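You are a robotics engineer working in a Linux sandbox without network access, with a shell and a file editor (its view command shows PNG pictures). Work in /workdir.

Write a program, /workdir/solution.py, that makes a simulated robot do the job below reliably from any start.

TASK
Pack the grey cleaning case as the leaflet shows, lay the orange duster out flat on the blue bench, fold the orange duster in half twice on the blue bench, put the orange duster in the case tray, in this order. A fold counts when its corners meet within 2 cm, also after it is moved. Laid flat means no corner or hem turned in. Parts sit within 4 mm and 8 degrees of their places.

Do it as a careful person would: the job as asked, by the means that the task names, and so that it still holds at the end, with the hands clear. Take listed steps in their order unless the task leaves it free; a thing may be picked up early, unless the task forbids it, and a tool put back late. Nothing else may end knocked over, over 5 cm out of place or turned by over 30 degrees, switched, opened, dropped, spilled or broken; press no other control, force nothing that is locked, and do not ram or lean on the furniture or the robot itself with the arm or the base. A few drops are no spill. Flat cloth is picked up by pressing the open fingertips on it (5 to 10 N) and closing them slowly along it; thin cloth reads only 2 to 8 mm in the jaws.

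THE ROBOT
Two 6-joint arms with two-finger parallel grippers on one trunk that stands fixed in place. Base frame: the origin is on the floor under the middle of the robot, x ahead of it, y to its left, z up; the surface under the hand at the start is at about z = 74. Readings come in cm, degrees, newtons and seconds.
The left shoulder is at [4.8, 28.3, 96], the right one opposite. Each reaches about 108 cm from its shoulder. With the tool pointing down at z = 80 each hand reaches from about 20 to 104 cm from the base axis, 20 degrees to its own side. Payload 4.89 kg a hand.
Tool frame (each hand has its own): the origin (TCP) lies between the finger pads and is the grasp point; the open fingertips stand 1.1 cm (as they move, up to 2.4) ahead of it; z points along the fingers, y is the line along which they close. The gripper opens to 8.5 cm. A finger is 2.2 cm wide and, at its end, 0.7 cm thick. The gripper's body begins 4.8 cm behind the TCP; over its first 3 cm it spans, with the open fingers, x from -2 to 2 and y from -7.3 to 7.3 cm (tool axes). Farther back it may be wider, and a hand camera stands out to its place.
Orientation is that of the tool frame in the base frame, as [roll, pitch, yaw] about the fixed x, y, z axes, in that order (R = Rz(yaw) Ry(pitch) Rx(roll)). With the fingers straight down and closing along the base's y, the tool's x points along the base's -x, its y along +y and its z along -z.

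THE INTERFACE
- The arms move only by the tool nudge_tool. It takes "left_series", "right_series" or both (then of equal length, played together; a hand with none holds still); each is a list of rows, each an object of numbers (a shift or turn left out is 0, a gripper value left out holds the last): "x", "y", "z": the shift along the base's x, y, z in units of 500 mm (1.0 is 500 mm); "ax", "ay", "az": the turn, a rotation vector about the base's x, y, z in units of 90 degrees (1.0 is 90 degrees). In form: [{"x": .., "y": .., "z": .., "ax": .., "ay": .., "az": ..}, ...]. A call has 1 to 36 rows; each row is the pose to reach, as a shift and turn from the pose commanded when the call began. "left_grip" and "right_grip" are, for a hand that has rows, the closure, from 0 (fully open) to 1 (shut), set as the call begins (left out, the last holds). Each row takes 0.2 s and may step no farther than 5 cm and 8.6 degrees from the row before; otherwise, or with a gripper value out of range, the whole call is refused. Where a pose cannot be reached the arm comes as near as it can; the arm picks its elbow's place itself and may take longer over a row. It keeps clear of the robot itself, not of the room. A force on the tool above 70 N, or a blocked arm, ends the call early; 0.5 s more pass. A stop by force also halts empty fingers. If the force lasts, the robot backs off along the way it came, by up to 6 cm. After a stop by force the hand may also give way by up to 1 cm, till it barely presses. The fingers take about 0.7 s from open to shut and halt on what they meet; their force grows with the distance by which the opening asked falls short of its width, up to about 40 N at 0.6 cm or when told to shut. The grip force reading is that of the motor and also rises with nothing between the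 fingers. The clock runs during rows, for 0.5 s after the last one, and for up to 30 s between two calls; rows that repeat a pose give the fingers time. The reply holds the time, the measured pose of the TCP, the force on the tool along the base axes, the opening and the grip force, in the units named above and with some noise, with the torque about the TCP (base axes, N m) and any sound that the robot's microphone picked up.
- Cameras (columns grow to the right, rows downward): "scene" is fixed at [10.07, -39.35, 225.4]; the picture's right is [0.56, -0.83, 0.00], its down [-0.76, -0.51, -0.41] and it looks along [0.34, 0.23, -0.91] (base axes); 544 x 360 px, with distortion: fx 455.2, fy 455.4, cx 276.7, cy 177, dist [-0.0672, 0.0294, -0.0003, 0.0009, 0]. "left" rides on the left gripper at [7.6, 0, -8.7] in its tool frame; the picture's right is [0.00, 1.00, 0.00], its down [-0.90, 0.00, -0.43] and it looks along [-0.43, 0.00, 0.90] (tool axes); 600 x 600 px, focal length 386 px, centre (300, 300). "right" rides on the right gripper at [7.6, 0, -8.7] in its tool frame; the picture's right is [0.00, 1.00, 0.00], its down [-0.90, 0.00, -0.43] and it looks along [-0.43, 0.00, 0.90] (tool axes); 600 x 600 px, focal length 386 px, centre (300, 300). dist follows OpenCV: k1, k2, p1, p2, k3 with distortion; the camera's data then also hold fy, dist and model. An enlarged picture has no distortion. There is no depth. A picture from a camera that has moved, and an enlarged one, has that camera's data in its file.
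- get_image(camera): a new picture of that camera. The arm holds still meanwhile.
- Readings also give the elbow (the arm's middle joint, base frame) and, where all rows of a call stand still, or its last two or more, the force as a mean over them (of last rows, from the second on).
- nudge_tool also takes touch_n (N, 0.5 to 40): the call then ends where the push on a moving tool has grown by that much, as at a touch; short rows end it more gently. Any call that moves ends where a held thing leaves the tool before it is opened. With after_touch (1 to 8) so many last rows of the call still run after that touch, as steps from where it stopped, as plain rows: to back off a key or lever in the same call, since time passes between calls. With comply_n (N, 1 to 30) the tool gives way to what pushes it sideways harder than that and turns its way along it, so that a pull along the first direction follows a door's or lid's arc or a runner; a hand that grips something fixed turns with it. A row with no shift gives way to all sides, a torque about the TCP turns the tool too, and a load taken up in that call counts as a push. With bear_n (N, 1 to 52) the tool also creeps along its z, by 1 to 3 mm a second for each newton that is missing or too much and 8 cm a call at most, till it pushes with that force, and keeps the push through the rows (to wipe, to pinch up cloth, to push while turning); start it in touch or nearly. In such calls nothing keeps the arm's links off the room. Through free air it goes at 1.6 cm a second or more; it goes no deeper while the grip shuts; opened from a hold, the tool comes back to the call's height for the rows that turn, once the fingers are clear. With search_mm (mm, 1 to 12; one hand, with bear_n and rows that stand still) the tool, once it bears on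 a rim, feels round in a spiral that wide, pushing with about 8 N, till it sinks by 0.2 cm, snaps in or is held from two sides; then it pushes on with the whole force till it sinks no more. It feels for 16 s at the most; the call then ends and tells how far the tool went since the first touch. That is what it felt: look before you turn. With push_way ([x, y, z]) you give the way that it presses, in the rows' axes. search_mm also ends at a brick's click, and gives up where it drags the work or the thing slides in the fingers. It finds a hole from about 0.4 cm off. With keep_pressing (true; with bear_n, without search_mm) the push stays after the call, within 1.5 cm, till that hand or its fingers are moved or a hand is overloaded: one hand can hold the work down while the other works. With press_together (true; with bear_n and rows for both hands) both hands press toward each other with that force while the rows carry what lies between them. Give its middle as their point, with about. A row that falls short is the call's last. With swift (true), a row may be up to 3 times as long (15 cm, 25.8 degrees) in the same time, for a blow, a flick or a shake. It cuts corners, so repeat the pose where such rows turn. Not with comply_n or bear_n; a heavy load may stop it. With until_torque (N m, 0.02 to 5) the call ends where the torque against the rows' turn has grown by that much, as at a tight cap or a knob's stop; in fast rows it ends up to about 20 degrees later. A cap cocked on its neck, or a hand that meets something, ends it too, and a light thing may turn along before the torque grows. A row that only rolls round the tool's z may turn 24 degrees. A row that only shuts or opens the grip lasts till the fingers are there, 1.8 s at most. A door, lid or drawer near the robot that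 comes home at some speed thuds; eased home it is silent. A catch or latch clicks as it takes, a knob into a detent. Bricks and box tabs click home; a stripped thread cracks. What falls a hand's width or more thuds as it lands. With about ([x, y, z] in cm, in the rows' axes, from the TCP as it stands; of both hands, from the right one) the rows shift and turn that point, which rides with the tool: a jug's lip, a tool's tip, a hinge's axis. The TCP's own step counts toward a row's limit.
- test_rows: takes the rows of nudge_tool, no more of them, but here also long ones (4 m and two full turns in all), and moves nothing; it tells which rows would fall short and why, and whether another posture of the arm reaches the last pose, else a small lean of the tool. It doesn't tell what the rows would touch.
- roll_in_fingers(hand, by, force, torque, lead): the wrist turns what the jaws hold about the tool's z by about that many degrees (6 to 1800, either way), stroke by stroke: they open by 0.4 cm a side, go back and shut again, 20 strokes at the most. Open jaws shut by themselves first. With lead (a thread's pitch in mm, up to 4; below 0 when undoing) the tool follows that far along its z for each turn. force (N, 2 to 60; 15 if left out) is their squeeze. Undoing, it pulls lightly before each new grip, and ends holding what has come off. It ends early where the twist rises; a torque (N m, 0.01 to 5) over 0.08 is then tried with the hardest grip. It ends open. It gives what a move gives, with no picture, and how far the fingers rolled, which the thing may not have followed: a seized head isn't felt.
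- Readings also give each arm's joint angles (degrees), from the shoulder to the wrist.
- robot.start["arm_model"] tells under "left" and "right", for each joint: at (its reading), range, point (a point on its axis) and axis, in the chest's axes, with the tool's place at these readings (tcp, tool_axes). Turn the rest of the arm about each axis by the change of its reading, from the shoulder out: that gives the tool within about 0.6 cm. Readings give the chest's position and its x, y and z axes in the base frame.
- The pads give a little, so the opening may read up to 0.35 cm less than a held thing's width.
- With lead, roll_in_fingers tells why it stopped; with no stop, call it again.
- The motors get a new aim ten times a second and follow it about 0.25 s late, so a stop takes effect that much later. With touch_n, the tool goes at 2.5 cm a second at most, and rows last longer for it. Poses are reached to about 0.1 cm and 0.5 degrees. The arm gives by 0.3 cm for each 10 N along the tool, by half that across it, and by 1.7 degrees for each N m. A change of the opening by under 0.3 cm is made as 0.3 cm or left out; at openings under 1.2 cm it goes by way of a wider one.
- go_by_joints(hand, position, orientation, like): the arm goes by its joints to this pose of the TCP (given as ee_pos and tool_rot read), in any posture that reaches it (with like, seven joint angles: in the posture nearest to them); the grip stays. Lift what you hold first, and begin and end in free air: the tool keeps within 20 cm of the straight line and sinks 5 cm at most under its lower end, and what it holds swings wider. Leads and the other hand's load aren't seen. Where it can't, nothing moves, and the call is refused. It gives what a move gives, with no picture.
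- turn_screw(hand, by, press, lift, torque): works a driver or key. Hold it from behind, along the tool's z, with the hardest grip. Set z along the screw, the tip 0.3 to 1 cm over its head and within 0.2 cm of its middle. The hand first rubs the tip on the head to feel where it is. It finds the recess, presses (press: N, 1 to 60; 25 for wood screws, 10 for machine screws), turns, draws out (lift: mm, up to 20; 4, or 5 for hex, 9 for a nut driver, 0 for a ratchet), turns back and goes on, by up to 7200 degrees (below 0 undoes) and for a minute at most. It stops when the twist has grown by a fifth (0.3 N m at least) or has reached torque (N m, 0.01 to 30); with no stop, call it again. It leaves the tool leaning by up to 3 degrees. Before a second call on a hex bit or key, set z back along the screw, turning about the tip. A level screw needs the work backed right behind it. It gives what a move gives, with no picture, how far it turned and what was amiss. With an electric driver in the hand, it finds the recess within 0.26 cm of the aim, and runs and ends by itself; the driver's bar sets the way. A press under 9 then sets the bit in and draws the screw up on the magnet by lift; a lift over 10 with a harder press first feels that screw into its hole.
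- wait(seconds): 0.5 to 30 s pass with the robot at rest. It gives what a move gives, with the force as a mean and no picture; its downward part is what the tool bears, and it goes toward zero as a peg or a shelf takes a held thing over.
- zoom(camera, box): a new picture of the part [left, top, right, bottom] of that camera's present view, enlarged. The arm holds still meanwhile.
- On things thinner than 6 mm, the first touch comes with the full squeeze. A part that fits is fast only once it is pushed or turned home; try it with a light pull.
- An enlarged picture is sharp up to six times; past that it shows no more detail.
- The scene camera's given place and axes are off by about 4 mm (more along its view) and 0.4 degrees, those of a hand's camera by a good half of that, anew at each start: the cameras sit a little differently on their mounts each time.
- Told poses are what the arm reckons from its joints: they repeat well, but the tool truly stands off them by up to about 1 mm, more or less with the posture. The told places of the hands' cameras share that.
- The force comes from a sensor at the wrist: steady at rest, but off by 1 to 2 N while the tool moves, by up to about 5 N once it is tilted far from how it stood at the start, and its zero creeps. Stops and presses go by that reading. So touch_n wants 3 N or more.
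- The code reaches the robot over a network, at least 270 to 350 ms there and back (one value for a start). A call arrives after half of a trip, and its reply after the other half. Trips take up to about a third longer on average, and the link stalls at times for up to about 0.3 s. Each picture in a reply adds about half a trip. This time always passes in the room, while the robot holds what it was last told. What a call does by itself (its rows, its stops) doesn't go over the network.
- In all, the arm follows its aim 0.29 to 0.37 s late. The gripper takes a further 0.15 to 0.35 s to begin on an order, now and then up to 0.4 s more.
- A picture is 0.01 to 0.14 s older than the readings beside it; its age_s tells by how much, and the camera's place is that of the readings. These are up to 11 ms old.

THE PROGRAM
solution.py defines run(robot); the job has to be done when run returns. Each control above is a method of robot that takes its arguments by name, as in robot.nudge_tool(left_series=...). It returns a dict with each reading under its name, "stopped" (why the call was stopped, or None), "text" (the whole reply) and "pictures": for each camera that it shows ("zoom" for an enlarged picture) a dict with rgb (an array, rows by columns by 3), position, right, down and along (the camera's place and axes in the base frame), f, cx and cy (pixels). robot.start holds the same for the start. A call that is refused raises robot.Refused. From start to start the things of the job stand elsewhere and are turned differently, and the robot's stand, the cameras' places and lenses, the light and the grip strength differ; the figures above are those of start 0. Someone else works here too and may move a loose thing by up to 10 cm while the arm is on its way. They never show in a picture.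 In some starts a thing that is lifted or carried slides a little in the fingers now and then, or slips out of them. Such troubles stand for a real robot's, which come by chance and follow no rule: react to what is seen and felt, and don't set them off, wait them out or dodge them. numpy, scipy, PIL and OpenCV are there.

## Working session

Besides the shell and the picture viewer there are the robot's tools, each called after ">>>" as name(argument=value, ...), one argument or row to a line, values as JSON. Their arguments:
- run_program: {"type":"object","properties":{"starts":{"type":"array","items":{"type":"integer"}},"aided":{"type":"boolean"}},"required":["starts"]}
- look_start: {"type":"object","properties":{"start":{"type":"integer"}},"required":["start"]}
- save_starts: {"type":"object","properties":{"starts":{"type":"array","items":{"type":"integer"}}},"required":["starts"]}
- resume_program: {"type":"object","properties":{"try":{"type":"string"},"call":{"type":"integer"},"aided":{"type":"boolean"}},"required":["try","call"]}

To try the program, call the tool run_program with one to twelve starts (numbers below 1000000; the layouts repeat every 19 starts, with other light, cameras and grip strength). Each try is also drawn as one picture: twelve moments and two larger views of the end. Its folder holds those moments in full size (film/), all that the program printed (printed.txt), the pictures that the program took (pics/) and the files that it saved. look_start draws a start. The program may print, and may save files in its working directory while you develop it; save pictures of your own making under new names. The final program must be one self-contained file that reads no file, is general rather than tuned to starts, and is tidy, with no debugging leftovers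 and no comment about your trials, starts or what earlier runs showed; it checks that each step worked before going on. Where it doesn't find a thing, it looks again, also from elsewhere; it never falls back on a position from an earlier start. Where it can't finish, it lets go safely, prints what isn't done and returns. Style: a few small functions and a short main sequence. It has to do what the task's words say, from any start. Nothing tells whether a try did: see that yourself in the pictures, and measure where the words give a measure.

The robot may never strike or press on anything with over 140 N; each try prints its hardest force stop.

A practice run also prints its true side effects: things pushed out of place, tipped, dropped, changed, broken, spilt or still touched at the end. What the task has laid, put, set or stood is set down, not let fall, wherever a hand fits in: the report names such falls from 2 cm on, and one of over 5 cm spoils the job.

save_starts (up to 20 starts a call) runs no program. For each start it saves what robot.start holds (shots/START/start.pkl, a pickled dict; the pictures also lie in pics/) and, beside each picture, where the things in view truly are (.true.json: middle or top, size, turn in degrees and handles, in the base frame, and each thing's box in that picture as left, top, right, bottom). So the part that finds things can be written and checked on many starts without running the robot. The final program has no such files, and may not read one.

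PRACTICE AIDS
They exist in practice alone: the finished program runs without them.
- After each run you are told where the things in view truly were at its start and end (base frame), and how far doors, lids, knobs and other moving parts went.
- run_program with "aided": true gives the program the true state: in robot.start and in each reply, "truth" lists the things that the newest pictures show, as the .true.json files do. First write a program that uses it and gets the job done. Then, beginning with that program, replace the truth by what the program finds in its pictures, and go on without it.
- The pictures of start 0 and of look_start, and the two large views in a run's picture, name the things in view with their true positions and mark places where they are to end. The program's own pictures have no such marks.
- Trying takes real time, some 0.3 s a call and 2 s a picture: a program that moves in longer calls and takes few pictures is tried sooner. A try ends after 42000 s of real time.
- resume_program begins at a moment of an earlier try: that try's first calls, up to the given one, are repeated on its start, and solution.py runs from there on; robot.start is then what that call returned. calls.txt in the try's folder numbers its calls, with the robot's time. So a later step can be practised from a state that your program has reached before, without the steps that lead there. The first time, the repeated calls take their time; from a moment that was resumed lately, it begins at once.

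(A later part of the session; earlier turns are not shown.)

View /workdir/view/a.png

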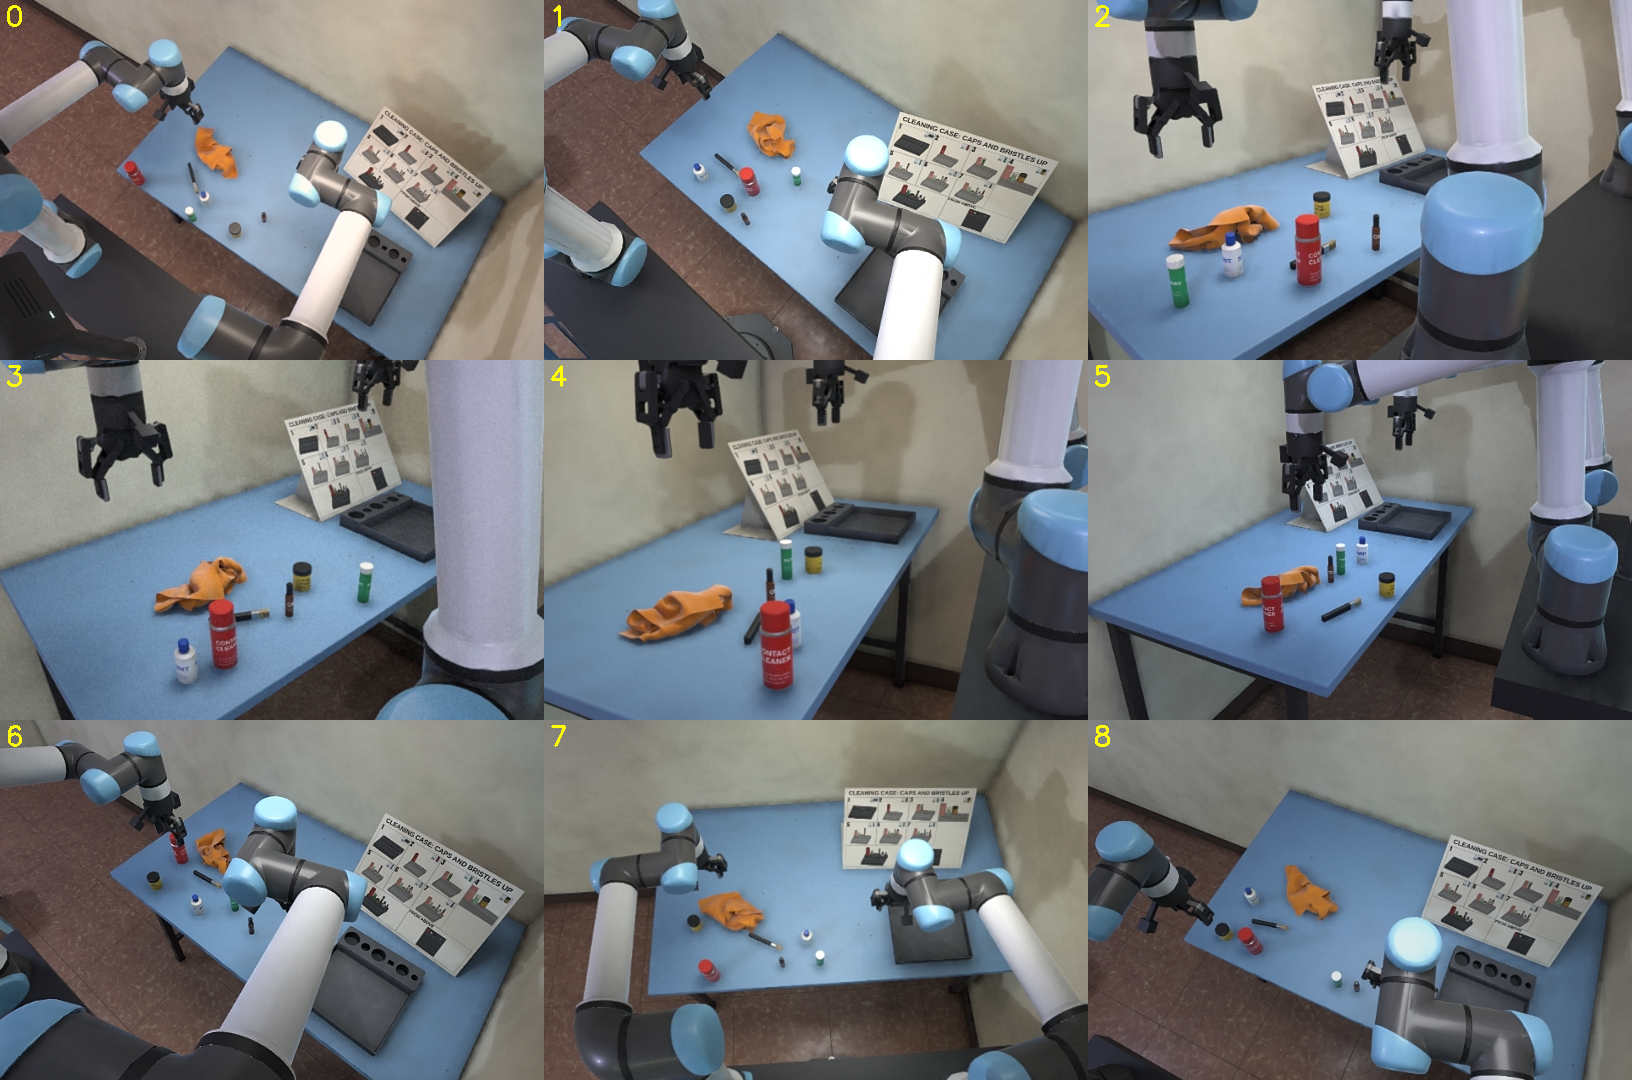

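View /workdir/view/b.png

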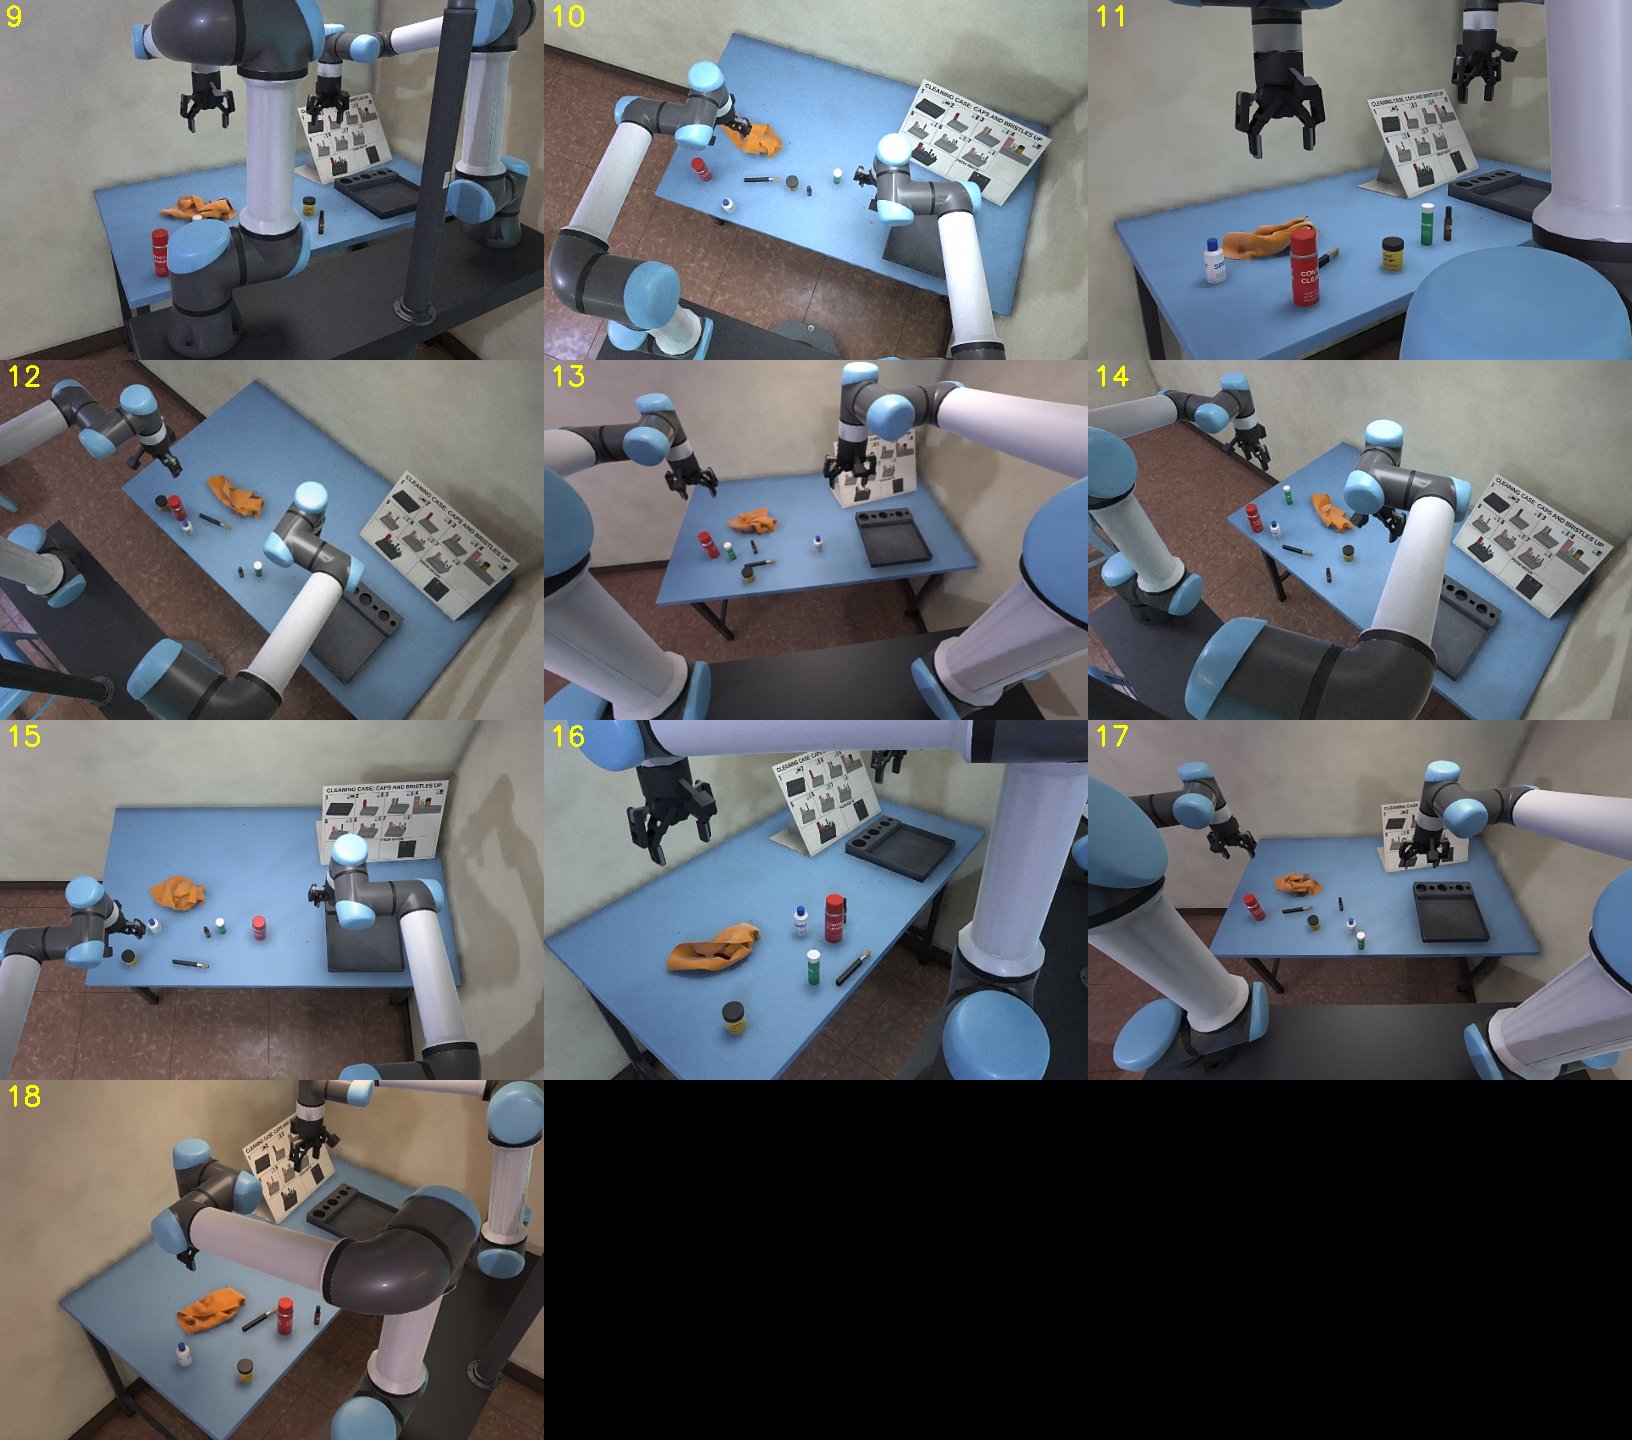

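```bash
cd /workdir; python3 -c "
import json,glob
for i in range(19):
    T={}
    for f in glob.glob(f'shots/{i}/pics/*.true.json'):
        for t in json.load(open(f))['things']: T[t['name']]=t
    print('---',i)
    for n,t in sorted(T.items()):
        if n=='orange duster': print('  ',n,t['centre'],t['top_z'],t['lies_open'])
        else: print('  ',n,t.get('centre',t.get('top')),t['size'],t['yaw'],t.get('tilt',''))
"
```

```text
--- 0
   blue bench [69.8, -13.5, 74.0] [122.0, 68.0] -90.0 
   case tray [49.7, -44.0, 74.4] [24.2, 20.0] -90.0 
   contact cleaner can [36.7, 38.3, 80.2] [4.5, 4.5, 12.5] 99.0 0
   dial oil vial [49.8, -7.9, 77.9] [1.7, 1.7, 7.8] -105.0 0
   dusting brush [48.4, 22.5, 74.8] [1.7, 1.2, 12.2] -128.0 90
   grey cleaning case [53.3, -44.0, 75.8] [25.0, 28.0, 3.6] -90.0 0
   leaflet [87.8, -42.9, 87.3] [42.0, 19.3, 26.5] -101.0 0
   orange duster [60.5, 20.9, 75.8] 79.0 0.22
   polish jar [40.7, -2.4, 76.7] [4.2, 4.2, 5.5] -133.0 0
   spirit bottle [43.9, 13.0, 78.1] [3.4, 3.4, 8.2] -72.0 0
   swab tube [36.3, 12.9, 78.4] [2.7, 2.7, 8.8] 127.0 0
--- 1
   blue bench [69.8, 1.5, 74.0] [122.0, 68.0] -90.0 
   case tray [49.7, -29.0, 74.4] [24.2, 20.0] -90.0 
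   contact cleaner can [49.5, 24.0, 80.2] [4.5, 4.5, 12.5] -93.0 0
   dial oil vial [40.6, 17.8, 77.9] [1.7, 1.7, 7.8] -119.0 0
   dusting brush [50.6, 35.9, 74.8] [1.7, 1.2, 12.2] -91.0 90
   grey cleaning case [53.3, -29.0, 75.8] [25.0, 28.0, 3.6] -90.0 0
   leaflet [86.7, -23.3, 87.3] [42.0, 19.3, 26.5] -72.0 0
   orange duster [66.6, 31.3, 76.0] 80.3 0.24
   polish jar [41.0, 25.6, 76.7] [4.2, 4.2, 5.5] 8.0 0
   spirit bottle [42.7, 39.6, 78.1] [3.4, 3.4, 8.2] -165.0 0
   swab tube [60.4, 14.9, 78.4] [2.7, 2.7, 8.8] -42.0 0
--- 2
   blue bench [69.8, 1.5, 74.0] [122.0, 68.0] -90.0 
   case tray [49.7, -29.0, 74.4] [24.2, 20.0] -90.0 
   contact cleaner can [41.8, 33.7, 80.2] [4.5, 4.5, 12.5] -60.0 0
   dial oil vial [40.9, 16.1, 77.9] [1.7, 1.7, 7.8] -107.0 0
   dusting brush [47.6, 27.3, 74.8] [1.7, 1.2, 12.2] -87.0 90
   grey cleaning case [53.3, -29.0, 75.8] [25.0, 28.0, 3.6] -90.0 0
   leaflet [85.0, -32.8, 87.3] [42.0, 19.3, 26.5] -89.0 0
   orange duster [67.4, 33.2, 76.5] 81.0 0.2
   polish jar [61.9, 11.4, 76.7] [4.2, 4.2, 5.5] 29.0 0
   spirit bottle [54.4, 41.4, 78.1] [3.4, 3.4, 8.2] -16.0 0
   swab tube [52.1, 53.0, 78.4] [2.7, 2.7, 8.8] 15.0 0
--- 3
   blue bench [74.8, -3.5, 74.0] [122.0, 68.0] -90.0 
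   case tray [54.7, -34.0, 74.4] [24.2, 20.0] -90.0 
   contact cleaner can [49.1, 33.6, 80.2] [4.5, 4.5, 12.5] -89.0 0
   dial oil vial [51.6, 16.1, 77.9] [1.7, 1.7, 7.8] -91.0 0
   dusting brush [56.8, 24.8, 74.8] [1.7, 1.2, 12.2] -117.0 90
   grey cleaning case [58.3, -34.0, 75.8] [25.0, 28.0, 3.6] -90.0 0
   leaflet [87.1, -39.0, 87.3] [42.0, 19.3, 26.5] -87.0 0
   orange duster [69.6, 23.5, 76.1] 80.5 0.23
   polish jar [57.0, 7.4, 76.7] [4.2, 4.2, 5.5] 74.0 0
   spirit bottle [50.3, 40.6, 78.1] [3.4, 3.4, 8.2] 8.0 0
   swab tube [44.9, 0.9, 78.4] [2.7, 2.7, 8.8] 133.0 0
--- 4
   blue bench [69.8, 1.5, 74.0] [122.0, 68.0] -90.0 
   case tray [49.7, -29.0, 74.4] [24.2, 20.0] -90.0 
   contact cleaner can [41.2, 48.8, 80.2] [4.5, 4.5, 12.5] 16.0 0
   dial oil vial [54.1, 27.3, 77.9] [1.7, 1.7, 7.8] -90.0 0
   dusting brush [52.2, 35.9, 74.8] [1.7, 1.2, 12.2] -76.0 90
   grey cleaning case [53.3, -29.0, 75.8] [25.0, 28.0, 3.6] -90.0 0
   leaflet [79.4, -28.3, 87.3] [42.0, 19.3, 26.5] -91.0 0
   orange duster [65.6, 38.1, 76.1] 79.4 0.2
   polish jar [53.2, 8.3, 76.7] [4.2, 4.2, 5.5] 114.0 0
   spirit bottle [44.1, 38.8, 78.1] [3.4, 3.4, 8.2] 20.0 0
   swab tube [57.1, 14.3, 78.4] [2.7, 2.7, 8.8] 71.0 0
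--- 5
   blue bench [79.8, 1.5, 74.0] [122.0, 68.0] -90.0 
   case tray [59.7, -29.0, 74.4] [24.2, 20.0] -90.0 
   contact cleaner can [65.4, 51.2, 80.2] [4.5, 4.5, 12.5] 158.0 0
   dial oil vial [65.3, 24.9, 77.9] [1.7, 1.7, 7.8] -127.0 0
   dusting brush [54.9, 38.2, 74.8] [1.7, 1.2, 12.2] -110.0 90
   grey cleaning case [63.3, -29.0, 75.8] [25.0, 28.0, 3.6] -90.0 0
   leaflet [92.7, -29.9, 87.3] [42.0, 19.3, 26.5] -95.0 0
   orange duster [72.8, 34.3, 76.2] 80.1 0.2
   polish jar [48.8, 25.1, 76.7] [4.2, 4.2, 5.5] 86.0 0
   spirit bottle [63.1, 9.5, 78.1] [3.4, 3.4, 8.2] -180.0 0
   swab tube [65.3, 19.1, 78.4] [2.7, 2.7, 8.8] 90.0 0
--- 6
   blue bench [84.8, -3.5, 74.0] [122.0, 68.0] -90.0 
   case tray [64.7, -34.0, 74.4] [24.2, 20.0] -90.0 
   contact cleaner can [70.4, 41.8, 80.2] [4.5, 4.5, 12.5] 47.0 0
   dial oil vial [63.1, 1.7, 77.9] [1.7, 1.7, 7.8] -122.0 0
   dusting brush [69.3, 27.7, 74.8] [1.7, 1.2, 12.2] -85.0 90
   grey cleaning case [68.3, -34.0, 75.8] [25.0, 28.0, 3.6] -90.0 0
   orange duster [79.5, 34.2, 76.2] 80.8 0.23
   polish jar [56.5, 39.6, 76.7] [4.2, 4.2, 5.5] -58.0 0
   spirit bottle [58.3, 20.2, 78.1] [3.4, 3.4, 8.2] -130.0 0
   swab tube [66.6, 11.9, 78.4] [2.7, 2.7, 8.8] 165.0 0
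--- 7
   blue bench [74.8, -3.5, 74.0] [122.0, 68.0] -90.0 
   case tray [54.7, -34.0, 74.4] [24.2, 20.0] -90.0 
   contact cleaner can [44.6, 37.1, 80.2] [4.5, 4.5, 12.5] 149.0 0
   dial oil vial [46.7, 14.8, 77.9] [1.7, 1.7, 7.8] -79.0 0
   dusting brush [54.9, 20.3, 74.8] [1.7, 1.2, 12.2] -118.0 90
   grey cleaning case [58.3, -34.0, 75.8] [25.0, 28.0, 3.6] -90.0 0
   leaflet [88.5, -29.1, 87.3] [42.0, 19.3, 26.5] -94.0 0
   orange duster [64.7, 29.7, 75.8] 79.4 0.26
   polish jar [62.2, 43.2, 76.7] [4.2, 4.2, 5.5] -166.0 0
   spirit bottle [54.6, 6.5, 78.1] [3.4, 3.4, 8.2] 24.0 0
   swab tube [46.9, 2.7, 78.4] [2.7, 2.7, 8.8] -166.0 0
--- 8
   blue bench [84.8, -8.5, 74.0] [122.0, 68.0] -90.0 
   case tray [64.7, -39.0, 74.4] [24.2, 20.0] -90.0 
   contact cleaner can [57.0, 30.1, 80.2] [4.5, 4.5, 12.5] 4.0 0
   dial oil vial [58.2, -4.0, 77.9] [1.7, 1.7, 7.8] -83.0 0
   dusting brush [65.6, 30.0, 74.8] [1.7, 1.2, 12.2] -78.0 90
   orange duster [79.9, 22.9, 75.6] 78.5 0.23
   polish jar [56.9, 40.9, 76.7] [4.2, 4.2, 5.5] 18.0 0
   spirit bottle [71.0, 39.5, 78.1] [3.4, 3.4, 8.2] 9.0 0
   swab tube [57.6, 1.8, 78.4] [2.7, 2.7, 8.8] -130.0 0
--- 9
   blue bench [64.8, -8.5, 74.0] [122.0, 68.0] -90.0 
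   case tray [44.7, -39.0, 74.4] [24.2, 20.0] -90.0 
   contact cleaner can [37.2, 42.9, 80.2] [4.5, 4.5, 12.5] -151.0 0
   dial oil vial [36.3, -4.8, 77.9] [1.7, 1.7, 7.8] -75.0 0
   dusting brush [36.9, 19.3, 74.8] [1.7, 1.2, 12.2] -76.0 90
   grey cleaning case [48.3, -39.0, 75.8] [25.0, 28.0, 3.6] -90.0 0
   leaflet [79.0, -42.1, 87.3] [42.0, 19.3, 26.5] -78.0 0
   orange duster [63.4, 23.4, 75.8] 79.6 0.26
   polish jar [48.7, -7.9, 76.7] [4.2, 4.2, 5.5] -124.0 0
   spirit bottle [40.2, 3.6, 78.1] [3.4, 3.4, 8.2] 159.0 0
   swab tube [47.3, 30.1, 78.4] [2.7, 2.7, 8.8] 97.0 0
--- 10
   blue bench [79.8, 1.5, 74.0] [122.0, 68.0] -90.0 
   case tray [59.7, -29.0, 74.4] [24.2, 20.0] -90.0 
   contact cleaner can [56.8, 49.0, 80.2] [4.5, 4.5, 12.5] 7.0 0
   dial oil vial [62.4, 13.0, 77.9] [1.7, 1.7, 7.8] -126.0 0
   dusting brush [61.7, 30.0, 74.8] [1.7, 1.2, 12.2] -69.0 90
   grey cleaning case [63.3, -29.0, 75.8] [25.0, 28.0, 3.6] -90.0 0
   leaflet [92.5, -30.9, 87.3] [42.0, 19.3, 26.5] -100.0 0
   orange duster [75.5, 38.8, 75.8] 78.9 0.26
   polish jar [63.2, 19.3, 76.7] [4.2, 4.2, 5.5] -94.0 0
   spirit bottle [49.0, 36.6, 78.1] [3.4, 3.4, 8.2] 24.0 0
   swab tube [69.9, 5.6, 78.4] [2.7, 2.7, 8.8] -34.0 0
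--- 11
   blue bench [79.8, -13.5, 74.0] [122.0, 68.0] -90.0 
   case tray [59.7, -44.0, 74.4] [24.2, 20.0] -90.0 
   contact cleaner can [53.3, 28.5, 80.2] [4.5, 4.5, 12.5] 115.0 0
   dial oil vial [56.1, -8.8, 77.9] [1.7, 1.7, 7.8] -98.0 0
   dusting brush [62.6, 19.9, 74.8] [1.7, 1.2, 12.2] -67.0 90
   grey cleaning case [63.3, -44.0, 75.8] [25.0, 28.0, 3.6] -90.0 0
   leaflet [94.7, -38.6, 87.3] [42.0, 19.3, 26.5] -78.0 0
   orange duster [75.5, 21.9, 76.3] 80.2 0.22
   polish jar [53.9, 8.9, 76.7] [4.2, 4.2, 5.5] 18.0 0
   spirit bottle [69.9, 38.0, 78.1] [3.4, 3.4, 8.2] 137.0 0
   swab tube [57.6, -3.9, 78.4] [2.7, 2.7, 8.8] -156.0 0
--- 12
   blue bench [74.8, -8.5, 74.0] [122.0, 68.0] -90.0 
   case tray [54.7, -39.0, 74.4] [24.2, 20.0] -90.0 
   contact cleaner can [47.6, 28.6, 80.2] [4.5, 4.5, 12.5] -111.0 0
   dial oil vial [47.2, -2.9, 77.9] [1.7, 1.7, 7.8] -64.0 0
   dusting brush [54.3, 17.9, 74.8] [1.7, 1.2, 12.2] -72.0 90
   grey cleaning case [58.3, -39.0, 75.8] [25.0, 28.0, 3.6] -90.0 0
   orange duster [66.0, 17.6, 76.0] 80.1 0.22
   polish jar [45.8, 35.6, 76.7] [4.2, 4.2, 5.5] -15.0 0
   spirit bottle [45.6, 21.8, 78.1] [3.4, 3.4, 8.2] -71.0 0
   swab tube [51.7, -6.5, 78.4] [2.7, 2.7, 8.8] -96.0 0
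--- 13
   blue bench [74.8, -8.5, 74.0] [122.0, 68.0] -90.0 
   case tray [54.7, -39.0, 74.4] [24.2, 20.0] -90.0 
   contact cleaner can [58.9, 35.0, 80.2] [4.5, 4.5, 12.5] 18.0 0
   dial oil vial [57.7, 18.1, 77.9] [1.7, 1.7, 7.8] -113.0 0
   dusting brush [51.7, 16.0, 74.8] [1.7, 1.2, 12.2] -84.0 90
   grey cleaning case [58.3, -39.0, 75.8] [25.0, 28.0, 3.6] -90.0 0
   orange duster [73.0, 18.7, 75.9] 80.6 0.29
   polish jar [45.7, 19.7, 76.7] [4.2, 4.2, 5.5] -148.0 0
   spirit bottle [56.1, -7.3, 78.1] [3.4, 3.4, 8.2] 90.0 0
   swab tube [56.2, 27.0, 78.4] [2.7, 2.7, 8.8] 159.0 0
--- 14
   blue bench [79.8, 1.5, 74.0] [122.0, 68.0] -90.0 
   case tray [59.7, -29.0, 74.4] [24.2, 20.0] -90.0 
   contact cleaner can [49.3, 48.2, 80.2] [4.5, 4.5, 12.5] -158.0 0
   dial oil vial [50.6, 10.1, 77.9] [1.7, 1.7, 7.8] -62.0 0
   dusting brush [52.0, 28.0, 74.8] [1.7, 1.2, 12.2] -68.0 90
   grey cleaning case [63.3, -29.0, 75.8] [25.0, 28.0, 3.6] -90.0 0
   orange duster [72.6, 30.1, 76.0] 79.7 0.21
   polish jar [62.4, 11.7, 76.7] [4.2, 4.2, 5.5] -97.0 0
   spirit bottle [52.0, 39.6, 78.1] [3.4, 3.4, 8.2] 96.0 0
   swab tube [67.3, 49.8, 78.4] [2.7, 2.7, 8.8] -167.0 0
--- 15
   blue bench [84.8, -8.5, 74.0] [122.0, 68.0] -90.0 
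   case tray [64.7, -39.0, 74.4] [24.2, 20.0] -90.0 
   contact cleaner can [67.4, -4.0, 80.2] [4.5, 4.5, 12.5] 37.0 0
   dial oil vial [67.0, 13.5, 77.9] [1.7, 1.7, 7.8] -61.0 0
   dusting brush [56.8, 18.7, 74.8] [1.7, 1.2, 12.2] -98.0 90
   grey cleaning case [68.3, -39.0, 75.8] [25.0, 28.0, 3.6] -90.0 0
   orange duster [81.1, 23.1, 75.9] 80.2 0.23
   polish jar [58.1, 38.5, 76.7] [4.2, 4.2, 5.5] 47.0 0
   spirit bottle [69.2, 31.4, 78.1] [3.4, 3.4, 8.2] -158.0 0
   swab tube [68.7, 8.8, 78.4] [2.7, 2.7, 8.8] 114.0 0
--- 16
   blue bench [69.8, 1.5, 74.0] [122.0, 68.0] -90.0 
   case tray [49.7, -29.0, 74.4] [24.2, 20.0] -90.0 
   contact cleaner can [47.0, 17.6, 80.2] [4.5, 4.5, 12.5] -126.0 0
   dial oil vial [48.5, 11.4, 77.9] [1.7, 1.7, 7.8] -106.0 0
   dusting brush [37.3, 23.2, 74.8] [1.7, 1.2, 12.2] -93.0 90
   grey cleaning case [53.3, -29.0, 75.8] [25.0, 28.0, 3.6] -90.0 0
   leaflet [82.8, -28.5, 87.3] [42.0, 19.3, 26.5] -92.0 0
   orange duster [64.5, 37.4, 76.0] 80.5 0.21
   polish jar [47.7, 49.7, 76.7] [4.2, 4.2, 5.5] 61.0 0
   spirit bottle [54.5, 20.9, 78.1] [3.4, 3.4, 8.2] -146.0 0
   swab tube [42.4, 31.3, 78.4] [2.7, 2.7, 8.8] -38.0 0
--- 17
   blue bench [69.8, -3.5, 74.0] [122.0, 68.0] -90.0 
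   case tray [49.7, -34.0, 74.4] [24.2, 20.0] -90.0 
   contact cleaner can [51.4, 42.6, 80.2] [4.5, 4.5, 12.5] 162.0 0
   dial oil vial [54.9, 9.5, 77.9] [1.7, 1.7, 7.8] -126.0 0
   dusting brush [54.4, 27.5, 74.8] [1.7, 1.2, 12.2] -80.0 90
   grey cleaning case [53.3, -34.0, 75.8] [25.0, 28.0, 3.6] -90.0 0
   leaflet [89.5, -29.0, 87.3] [42.0, 19.3, 26.5] -79.0 0
   orange duster [67.5, 29.3, 76.2] 83.3 0.25
   polish jar [46.6, 19.4, 76.7] [4.2, 4.2, 5.5] -84.0 0
   spirit bottle [44.6, 4.9, 78.1] [3.4, 3.4, 8.2] 101.0 0
   swab tube [37.9, 1.3, 78.4] [2.7, 2.7, 8.8] -147.0 0
--- 18
   blue bench [69.8, -8.5, 74.0] [122.0, 68.0] -90.0 
   case tray [49.7, -39.0, 74.4] [24.2, 20.0] -90.0 
   contact cleaner can [43.2, 17.2, 80.2] [4.5, 4.5, 12.5] 118.0 0
   dial oil vial [37.3, 9.4, 77.9] [1.7, 1.7, 7.8] -91.0 0
   dusting brush [50.9, 19.4, 74.8] [1.7, 1.2, 12.2] -103.0 90
   grey cleaning case [53.3, -39.0, 75.8] [25.0, 28.0, 3.6] -90.0 0
   leaflet [84.7, -38.5, 87.3] [42.0, 19.3, 26.5] -87.0 0
   orange duster [63.3, 24.7, 75.8] 79.2 0.22
   polish jar [41.9, 35.9, 76.7] [4.2, 4.2, 5.5] -101.0 0
   spirit bottle [57.9, 43.1, 78.1] [3.4, 3.4, 8.2] -32.0 0
   swab tube [55.5, -3.7, 78.4] [2.7, 2.7, 8.8] 75.0 0
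```

```bash
cd /workdir; cat > solution.py <<'EOF'
import numpy as np, time, pickle
from scipy.spatial.transform import Rotation as Rot

def run(robot):
    S={'r':robot.start}
    def pose(h):
        r=S['r']; return np.array(r[h+'_ee_pos']), Rot.from_euler('xyz',r[h+'_tool_rot'],degrees=True)
    def move(h,p,R=None,**kw):
        p0,R0=pose(h)
        R=R0 if R is None else R
        d=np.array(p)-p0; w=(R*R0.inv()).as_rotvec(degrees=True)
        n=int(max(1,np.ceil(np.linalg.norm(d)/4.5),np.ceil(np.linalg.norm(w)/8)))
        rows=[dict(zip(['x','y','z','ax','ay','az'],map(float,list(d*k/n/50)+list(w*k/n/90)))) for k in range(1,n+1)]
        t=time.time()
        S['r']=robot.nudge_tool(**{h+'_series':rows},**kw)
        print('move',h,p,time.time()-t,S['r']['text'],list(S['r'].keys()),list(S['r'].get('pictures',{}).keys()))
    D=Rot.from_euler('xyz',[180,0,180],degrees=True)
    r=robot.zoom(camera='scene',box=[285,55,445,160]); print(r.keys(), r['text'], {k:(v if k!='rgb' else v.shape) for k,v in r['pictures']['zoom'].items()})
    move('right',[62,-29,104],Rot.from_euler('y',-40,degrees=True)*D)
    r=robot.get_image(camera='right'); print(r.keys(), r['text'])
    r=robot.zoom(camera='right',box=[0,0,300,300]); print({k:(v if k!='rgb' else v.shape) for k,v in r['pictures']['zoom'].items()})
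    r=robot.zoom(camera='right',box=[300,0,600,300])
    r=robot.zoom(camera='right',box=[150,150,450,450])
    move('right',[70,-34,95],D)
    r=robot.get_image(camera='right')
    r=robot.zoom(camera='right',box=[100,0,500,400])
    move('left',[60,25,100],D)
    r=robot.get_image(camera='left')
    r=robot.wait(seconds=1); print(r['text'])
    print(robot.test_rows(right_series=[{'x':-0.5,'y':1.6,'z':-0.2}]))
    print([a for a in dir(robot)])
EOF
```

```text
(no output)
```

>>> run_program(
  starts=[7],
  aided=true,
)

```text
start 7: the program ran to its end; ended at 12 s after 13 calls; force stops 0; side effects: none; picture: runs/002_start7/film.png
truly, at the start (base frame, cm): contact cleaner can middle [44.6, 37.1, 80.2], turned 149.0 degrees; swab tube middle [46.9, 2.7, 78.4], turned -166.0 degrees; polish jar middle [62.2, 43.2, 76.7], turned -166.0 degrees; dusting brush middle [54.9, 20.3, 74.8], turned -118.0 degrees; spirit bottle middle [54.6, 6.5, 78.1], turned 24.0 degrees; dial oil vial middle [46.7, 14.8, 77.9], turned -79.0 degrees; orange duster middle [64.7, 29.7, 75.8], its own corners [[59.8, 30.9, 74.1], [63.5, 21.6, 74.1], [65.0, 20.3, 76.6], [71.5, 43.4, 74.1]], 26% lying open; blue bench top [74.8, -3.5, 74.0], turned -90.0 degrees; case tray top [54.7, -34.0, 74.4], turned -90.0 degrees; grey cleaning case middle [58.3, -34.0, 75.8], turned -90.0 degrees; leaflet middle [88.5, -29.1, 87.3], turned -94.0 degrees
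truly, at the end (base frame, cm): contact cleaner can middle [44.6, 37.1, 80.2], turned 149.0 degrees; swab tube middle [46.9, 2.7, 78.4], turned -166.0 degrees; polish jar middle [62.2, 43.2, 76.7], turned -166.0 degrees; dusting brush middle [54.9, 20.3, 74.8], turned -118.0 degrees; spirit bottle middle [54.6, 6.5, 78.1], turned 24.0 degrees; dial oil vial middle [46.7, 14.8, 77.9], turned -79.0 degrees; orange duster middle [64.7, 29.7, 75.8], its own corners [[59.8, 30.9, 74.1], [63.5, 21.6, 74.1], [65.0, 20.3, 76.6], [71.5, 43.4, 74.1]], 26% lying open; blue bench top [74.8, -3.5, 74.0], turned -90.0 degrees; case tray top [54.7, -34.0, 74.4], turned -90.0 degrees; grey cleaning case middle [58.3, -34.0, 75.8], turned -90.0 degrees; leaflet middle [88.5, -29.1, 87.3], turned -94.0 degrees
 the arm would meet the other arm; short by 28.1 cm and 0.0 degrees; no clear posture reaches the last pose from here; it does with the tool turned by [30.0, 0.0, 0.0] degrees about the base axes)', 'right hand would fall short': 'row 1 (row 1: the arm would meet the other arm; short by 28.1 cm and 0.0 degrees; no clear posture reaches the last pose from here; it does with the tool turned by [30.0, 0.0, 0.0] degrees about the base axes)', 'truth': [{'name': 'contact cleaner can', 'centre': [44.6, 37.1, 80.2], 'size': [4.5, 4.5, 12.5], 'yaw': 149.0, 'tilt': 0, 'foot_top_z': [74.0, 86.5]}, {'name': 'swab tube', 'centre': [46.9, 2.7, 78.4], 'size': [2.7, 2.7, 8.8], 'yaw': -166.0, 'tilt': 0, 'foot_top_z': [74.0, 82.8]}, {'name': 'polish jar', 'centre': [62.2, 43.2, 76.7], 'size': [4.2, 4.2, 5.5], 'yaw': -166.0, 'tilt': 0, 'foot_top_z': [74.0, 79.5]}, {'name': 'dusting brush', 'centre': [54.9, 20.3, 74.8], 'size': [1.7, 1.2, 12.2], 'yaw': -118.0, 'tilt': 90, 'foot_top_z': [73.9, 75.7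]}, {'name': 'spirit bottle', 'centre': [54.6, 6.5, 78.1], 'size': [3.4, 3.4, 8.2], 'yaw': 24.0, 'tilt': 0, 'foot_top_z': [74.0, 82.2]}, {'name': 'dial oil vial', 'centre': [46.7, 14.8, 77.9], 'size': [1.7, 1.7, 7.8], 'yaw': -79.0, 'tilt': 0, 'foot_top_z': [74.0, 81.8]}, {'name': 'orange duster', 'centre': [64.7, 29.7, 75.8], 'corners': [[58.7, 25.0, 74.1], [65.0, 20.3, 76.6], [73.6, 34.9, 74.1], [71.5, 43.4, 74.1]], 'top_z': 79.4, 'own_corners': [[59.8, 30.9, 74.1], [63.5, 21.6, 74.1], [65.0, 20.3, 76.6], [71.5, 43.4, 74.1]], 'lies_open': 0.26}, {'name': 'blue bench', 'top': [74.8, -3.5, 74.0], 'size': [122.0, 68.0], 'yaw': -90.0}, {'name': 'case tray', 'top': [54.7, -34.0, 74.4], 'size': [24.2, 20.0], 'yaw': -90.0}, {'name': 'grey cleaning case', 'centre': [58.3, -34.0, 75.8], 'size': [25.0, 28.0, 3.6], 'yaw': -90.0, 'tilt': 0, 'foot_top_z': [74.0, 77.6]}, {'name': 'leaflet', 'centre': [88.5, -29.1, 87.3], 'size': [42.0, 19.3, 26.5], 'yaw': -94.0, 'tilt': 0, 'foot_top_z': [74.0, 100.5]}], 'pictures': {}}
['Refused', '__class__', '__copy__', '__deepcopy__', '__delattr__', '__dict__', '__dir__', '__doc__', '__eq__', '__firstlineno__', '__format__', '__ge__', '__getattr__', '__getattribute__', '__getstate__', '__gt__', '__hash__', '__init__', '__init_subclass__', '__le__', '__lt__', '__module__', '__ne__', '__new__', '__reduce__', '__reduce_ex__', '__repr__', '__setattr__', '__sizeof__', '__static_attributes__', '__str__', '__subclasshook__', '__weakref__', '_answer', '_n', 'start']
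```

```bash
cd /workdir/runs/002_start7; ls -R . | head -80; cat calls.txt; cut -c1-900 printed.txt | head -120
```

```text
.:
calls.txt
film
film.png
pics
printed.txt
solution.py

./film:
00_0s.png
01_0s.png
02_7s.png
03_7s.png
04_7s.png
05_7s.png
06_12s.png
07_12s.png
08_12s.png
09_12s.png
10_12s.png
11_12s.png

./pics:
000_left.json
000_left.png
000_right.json
000_right.png
000_scene.json
000_scene.png
001_zoom.json
001_zoom.png
003_right.json
003_right.png
004_zoom.json
004_zoom.png
005_zoom.json
005_zoom.png
006_zoom.json
006_zoom.png
009_right.json
009_right.png
010_zoom.json
010_zoom.png
012_left.json
012_left.png
1 0.2 s zoom
2 2.3 s nudge_tool
3 2.7 s get_image
4 3.1 s zoom
5 3.6 s zoom
6 4.1 s zoom
7 6.6 s nudge_tool
8 7.0 s get_image
9 7.5 s zoom
10 9.2 s nudge_tool
11 9.5 s get_image
12 11.4 s wait
13 11.8 s test_rows
dict_keys(['stopped', 'text', '3.36 times; it has an f, cx and cy of its own', 'truth', 'pictures']) 3.36 times; it has an f, cx and cy of its own {'position': array([  7.45,   4.66, 216.68]), 'right': array([-0.0678, -0.9977,  0.    ]), 'down': array([-0.911 ,  0.0619, -0.4078]), 'along': array([ 0.4069, -0.0277, -0.9131]), 'f': 1529.0, 'cx': -28.1, 'cy': 414.9, 'age_s': 0.047, 'rgb': (358, 544, 3)}
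move right [62, -29, 104] 1.5219948291778564 clock: 2.3
left_ee_pos: [64.76, 33.76, 105.76]
left_tool_rot: [180.0, 0.0, 180.0]
left_force: [-0.2, -0.2, 0.1]
left_wrist_torque: [0.03, -0.04, -0.02]
left_finger_gap: 8.53
left_gripper_force: 0.0
left_joint angles: [-5.1, 12.7, 0.0, 88.4, 101.1, 90.0, -5.1]
left_elbow: [15.3, 42.1, 137.51]
right_ee_pos: [62.01, -29.01, 104.08]
right_tool_rot: [179.8, 40.1, -179.9]
right_force: [-0.7, 0.9, 0.8]
right_wrist_torque: [-0.14, 0.0, -0.07]
right_finger_gap: 8.53
right_gripper_force: 0.2
right_joint angles: [-0.7, 0.5, 0.0, 124.2, 164.7, 89.3, -0.6]
right_elbow: [6.41, -41.31, 138.51]
right joints allow a turn about the tool's z of: [170.0, -170.0]
chest position: [-0.01, -0.01, 95.99]
chest axes: [[1.0, 0.0, 0.0], [0.0, 1.0, 0.0], [0.0, 0.0, 1.0]] ['stopped', 'text', 'clock', 'left_ee_pos', 'left_tool_rot', 'left_force', 'left_wrist_torque', 'left_finger_gap', 'left_gripper_force', 'left_joint angles', 'left_elbow', 'right_ee_pos', 'right_tool_rot', 'right_force', 'right_wrist_torque', 'right_finger_gap', 'right_gripper_force', 'right_joint angles', 'right_elbow', "right joints allow a turn about the tool's z of", 'chest position', 'chest axes', 'truth', 'pictures'] []
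dict_keys(['stopped', 'text', 'taken', 'truth', 'pictures']) taken
{'position': array([ 50.64, -28.99, 105.79]), 'right': array([-0.0017,  1.    ,  0.0022]), 'down': array([ 0.4135, -0.0013,  0.9105]), 'along': array([ 0.9105,  0.0024, -0.4135]), 'f': 772.7, 'cx': 600.0, 'cy': 600.0, 'age_s': 0.024, 'rgb': (600, 600, 3)}
move right [70, -34, 95] 1.8543789386749268 clock: 6.6
left_ee_pos: [64.75, 33.77, 105.75]
left_tool_rot: [180.0, 0.1, 180.0]
left_force: [-0.2, 0.2, -0.1]
left_wrist_torque: [-0.02, -0.03, -0.02]
left_finger_gap: 8.53
left_gripper_force: 0.0
left_joint angles: [-5.1, 12.6, 0.0, 88.4, 101.1, 90.0, -5.1]
left_elbow: [15.3, 42.1, 137.51]
right_ee_pos: [69.91, -34.0, 94.94]
right_tool_rot: [-179.8, -0.1, 180.0]
right_force: [-0.6, -0.3, -0.3]
right_wrist_torque: [0.02, -0.09, 0.01]
right_finger_gap: 8.53
right_gripper_force: 0.0
right_joint angles: [-4.8, 23.8, 0.0, 89.9, 113.6, 90.2, -4.7]
right_elbow: [23.21, -42.7, 134.91]
right joints allow a turn about the tool's z of: [180.0, -170.0]
chest position: [-0.0, 0.0, 95.99]
chest axes: [[1.0, 0.0001, 0.0], [-0.0001, 1.0, -0.0001], [0.0, 0.0001, 1.0]] ['stopped', 'text', 'clock', 'left_ee_pos', 'left_tool_rot', 'left_force', 'left_wrist_torque', 'left_finger_gap', 'left_gripper_force', 'left_joint angles', 'left_elbow', 'right_ee_pos', 'right_tool_rot', 'right_force', 'right_wrist_torque', 'right_finger_gap', 'right_gripper_force', 'right_joint angles', 'right_elbow', "right joints allow a turn about the tool's z of", 'chest position', 'chest axes', 'truth', 'pictures'] []
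move left [60, 25, 100] 1.2235677242279053 clock: 9.2
left_ee_pos: [60.01, 25.01, 99.98]
left_tool_rot: [179.9, 0.1, 180.0]
left_force: [-0.1, 0.3, -0.3]
left_wrist_torque: [-0.05, 0.0, -0.01]
left_finger_gap: 8.53
left_gripper_force: 0.0
left_joint angles: [3.8, 11.1, 0.0, 99.1, 110.2, 90.1, 3.8]
left_elbow: [14.1, 40.79, 137.71]
right_ee_pos: [69.91, -34.03, 94.93]
right_tool_rot: [-179.7, 0.0, 179.9]
right_force: [-0.9, -0.2, -0.1]
right_wrist_torque: [0.02, -0.13, 0.01]
right_finger_gap: 8.53
right_gripper_force: 0.1
right_joint angles: [-4.8, 23.8, 0.0, 89.9, 113.7, 90.3, -4.7]
right_elbow: [23.1, -42.72, 134.9]
left joints allow a turn about the tool's z of: [170.0, -170.0]
chest position: [-0.01, -0.02, 95.99]
chest axes: [[1.0, 0.0, 0.0], [0.0, 1.0, 0.0001], [0.0, -0.0001, 1.0]] ['stopped', 'text', 'clock', 'left_ee_pos', 'left_tool_rot', 'left_force', 'left_wrist_torque', 'left_finger_gap', 'left_gripper_force', 'left_joint angles', 'left_elbow', 'right_ee_pos', 'right_tool_rot', 'right_force', 'right_wrist_torque', 'right_finger_gap', 'right_gripper_force', 'right_joint angles', 'right_elbow', "left joints allow a turn about the tool's z of", 'chest position', 'chest axes', 'truth', 'pictures'] []
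clock: 11.4
left_ee_pos: [60.01, 25.01, 99.98]
left_tool_rot: [180.0, 0.0, 180.0]
left_force: [0.0, 0.3, -0.2]
left_mean force: [-0.1, 0.29, -0.2]
left_wrist_torque: [-0.03, 0.01, -0.01]
left_finger_gap: 8.53
left_gripper_force: 0.0
left_joint angles: [3.8, 11.1, 0.0, 99.1, 110.2, 90.0, 3.8]
left_elbow: [14.1, 40.79, 137.71]
right_ee_pos: [69.92, -34.02, 94.93]
right_tool_rot: [-179.7, 0.0, 179.9]
right_force: [-0.5, -0.2, -0.1]
right_mean force: [-0.6, -0.17, -0.15]
right_wrist_torque: [0.01, -0.07, 0.0]
right_finger_gap: 8.53
right_gripper_force: 0.1
right_joint angles: [-4.8, 23.8, 0.0, 89.9, 113.7, 90.3, -4.7]
right_elbow: [23.1, -42.72, 134.9]
chest position: [-0.01, -0.01, 95.99]
chest axes: [[1.0, 0.0, 0.0], [0.0, 1.0, 0.0], [0.0, 0.0, 1.0]]
{'stopped': None, 'text': 'right hand would fall short: row 1 (row 1: the arm would meet the other arm; short by 28.1 cm and 0.0 degrees; no clear posture reaches the last pose from here; it does with the tool turned by [30.0, 0.0, 0.0] degrees about the base axes)', 'right hand would fall short': 'row 1 (row 1: the arm would meet the other arm; short by 28.1 cm and 0.0 degrees; no clear posture reaches the last pose from here; it does with the tool turned by [30.0, 0.0, 0.0] degrees about the base axes)', 'truth': [{'name': 'contact cleaner can', 'centre': [44.6, 37.1, 80.2], 'size': [4.5, 4.5, 12.5], 'yaw': 149.0, 'tilt': 0, 'foot_top_z': [74.0, 86.5]}, {'name': 'swab tube', 'centre': [46.9, 2.7, 78.4], 'size': [2.7, 2.7, 8.8], 'yaw': -166.0, 'tilt': 0, 'foot_top_z': [74.0, 82.8]}, {'name': 'polish jar', 'centre': [62.2, 43.2, 76.7], 'size': [4.2, 4.2, 5.5], 'yaw': -166.0, 'tilt': 0, '
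['Refused', '__class__', '__copy__', '__deepcopy__', '__delattr__', '__dict__', '__dir__', '__doc__', '__eq__', '__firstlineno__', '__format__', '__ge__', '__getattr__', '__getattribute__', '__getstate__', '__gt__', '__hash__', '__init__', '__init_subclass__', '__le__', '__lt__', '__module__', '__ne__', '__new__', '__reduce__', '__reduce_ex__', '__repr__', '__setattr__', '__sizeof__', '__static_attributes__', '__str__', '__subclasshook__', '__weakref__', '_answer', '_n', 'start']
```

View /workdir/runs/002_start7/film.png

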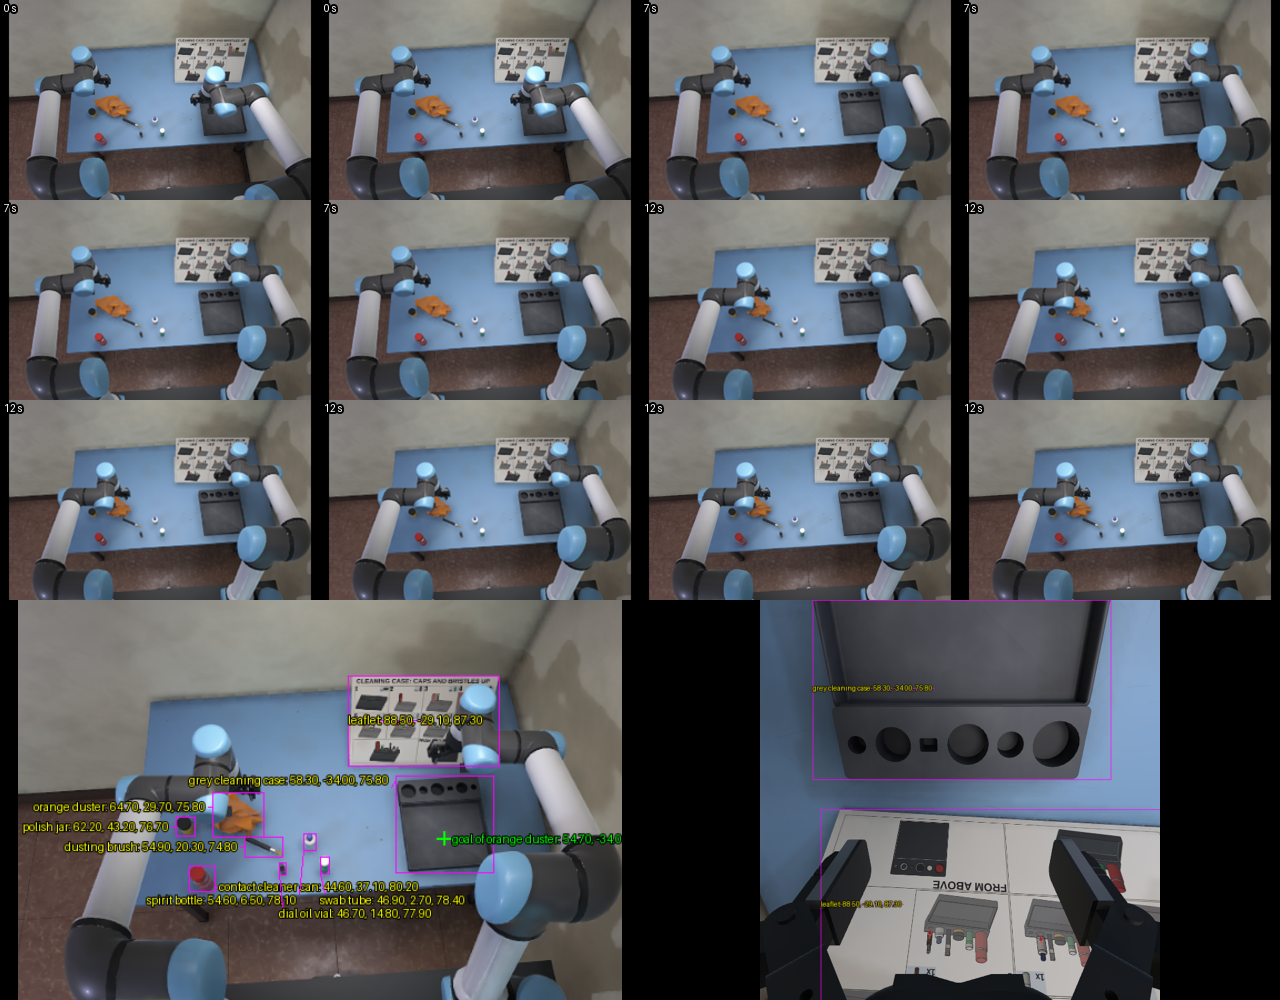

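```bash
cd /workdir/runs/002_start7/pics; python3 -c "
import cv2,numpy as np
r=lambda n:cv2.rotate(cv2.imread(n),cv2.ROTATE_180)
cv2.imwrite('/workdir/view/a.png',np.vstack([np.hstack([r('005_zoom.png'),r('004_zoom.png')]),np.hstack([r('003_right.png'),r('006_zoom.png')])]))
"
```

```text
(no output)
```

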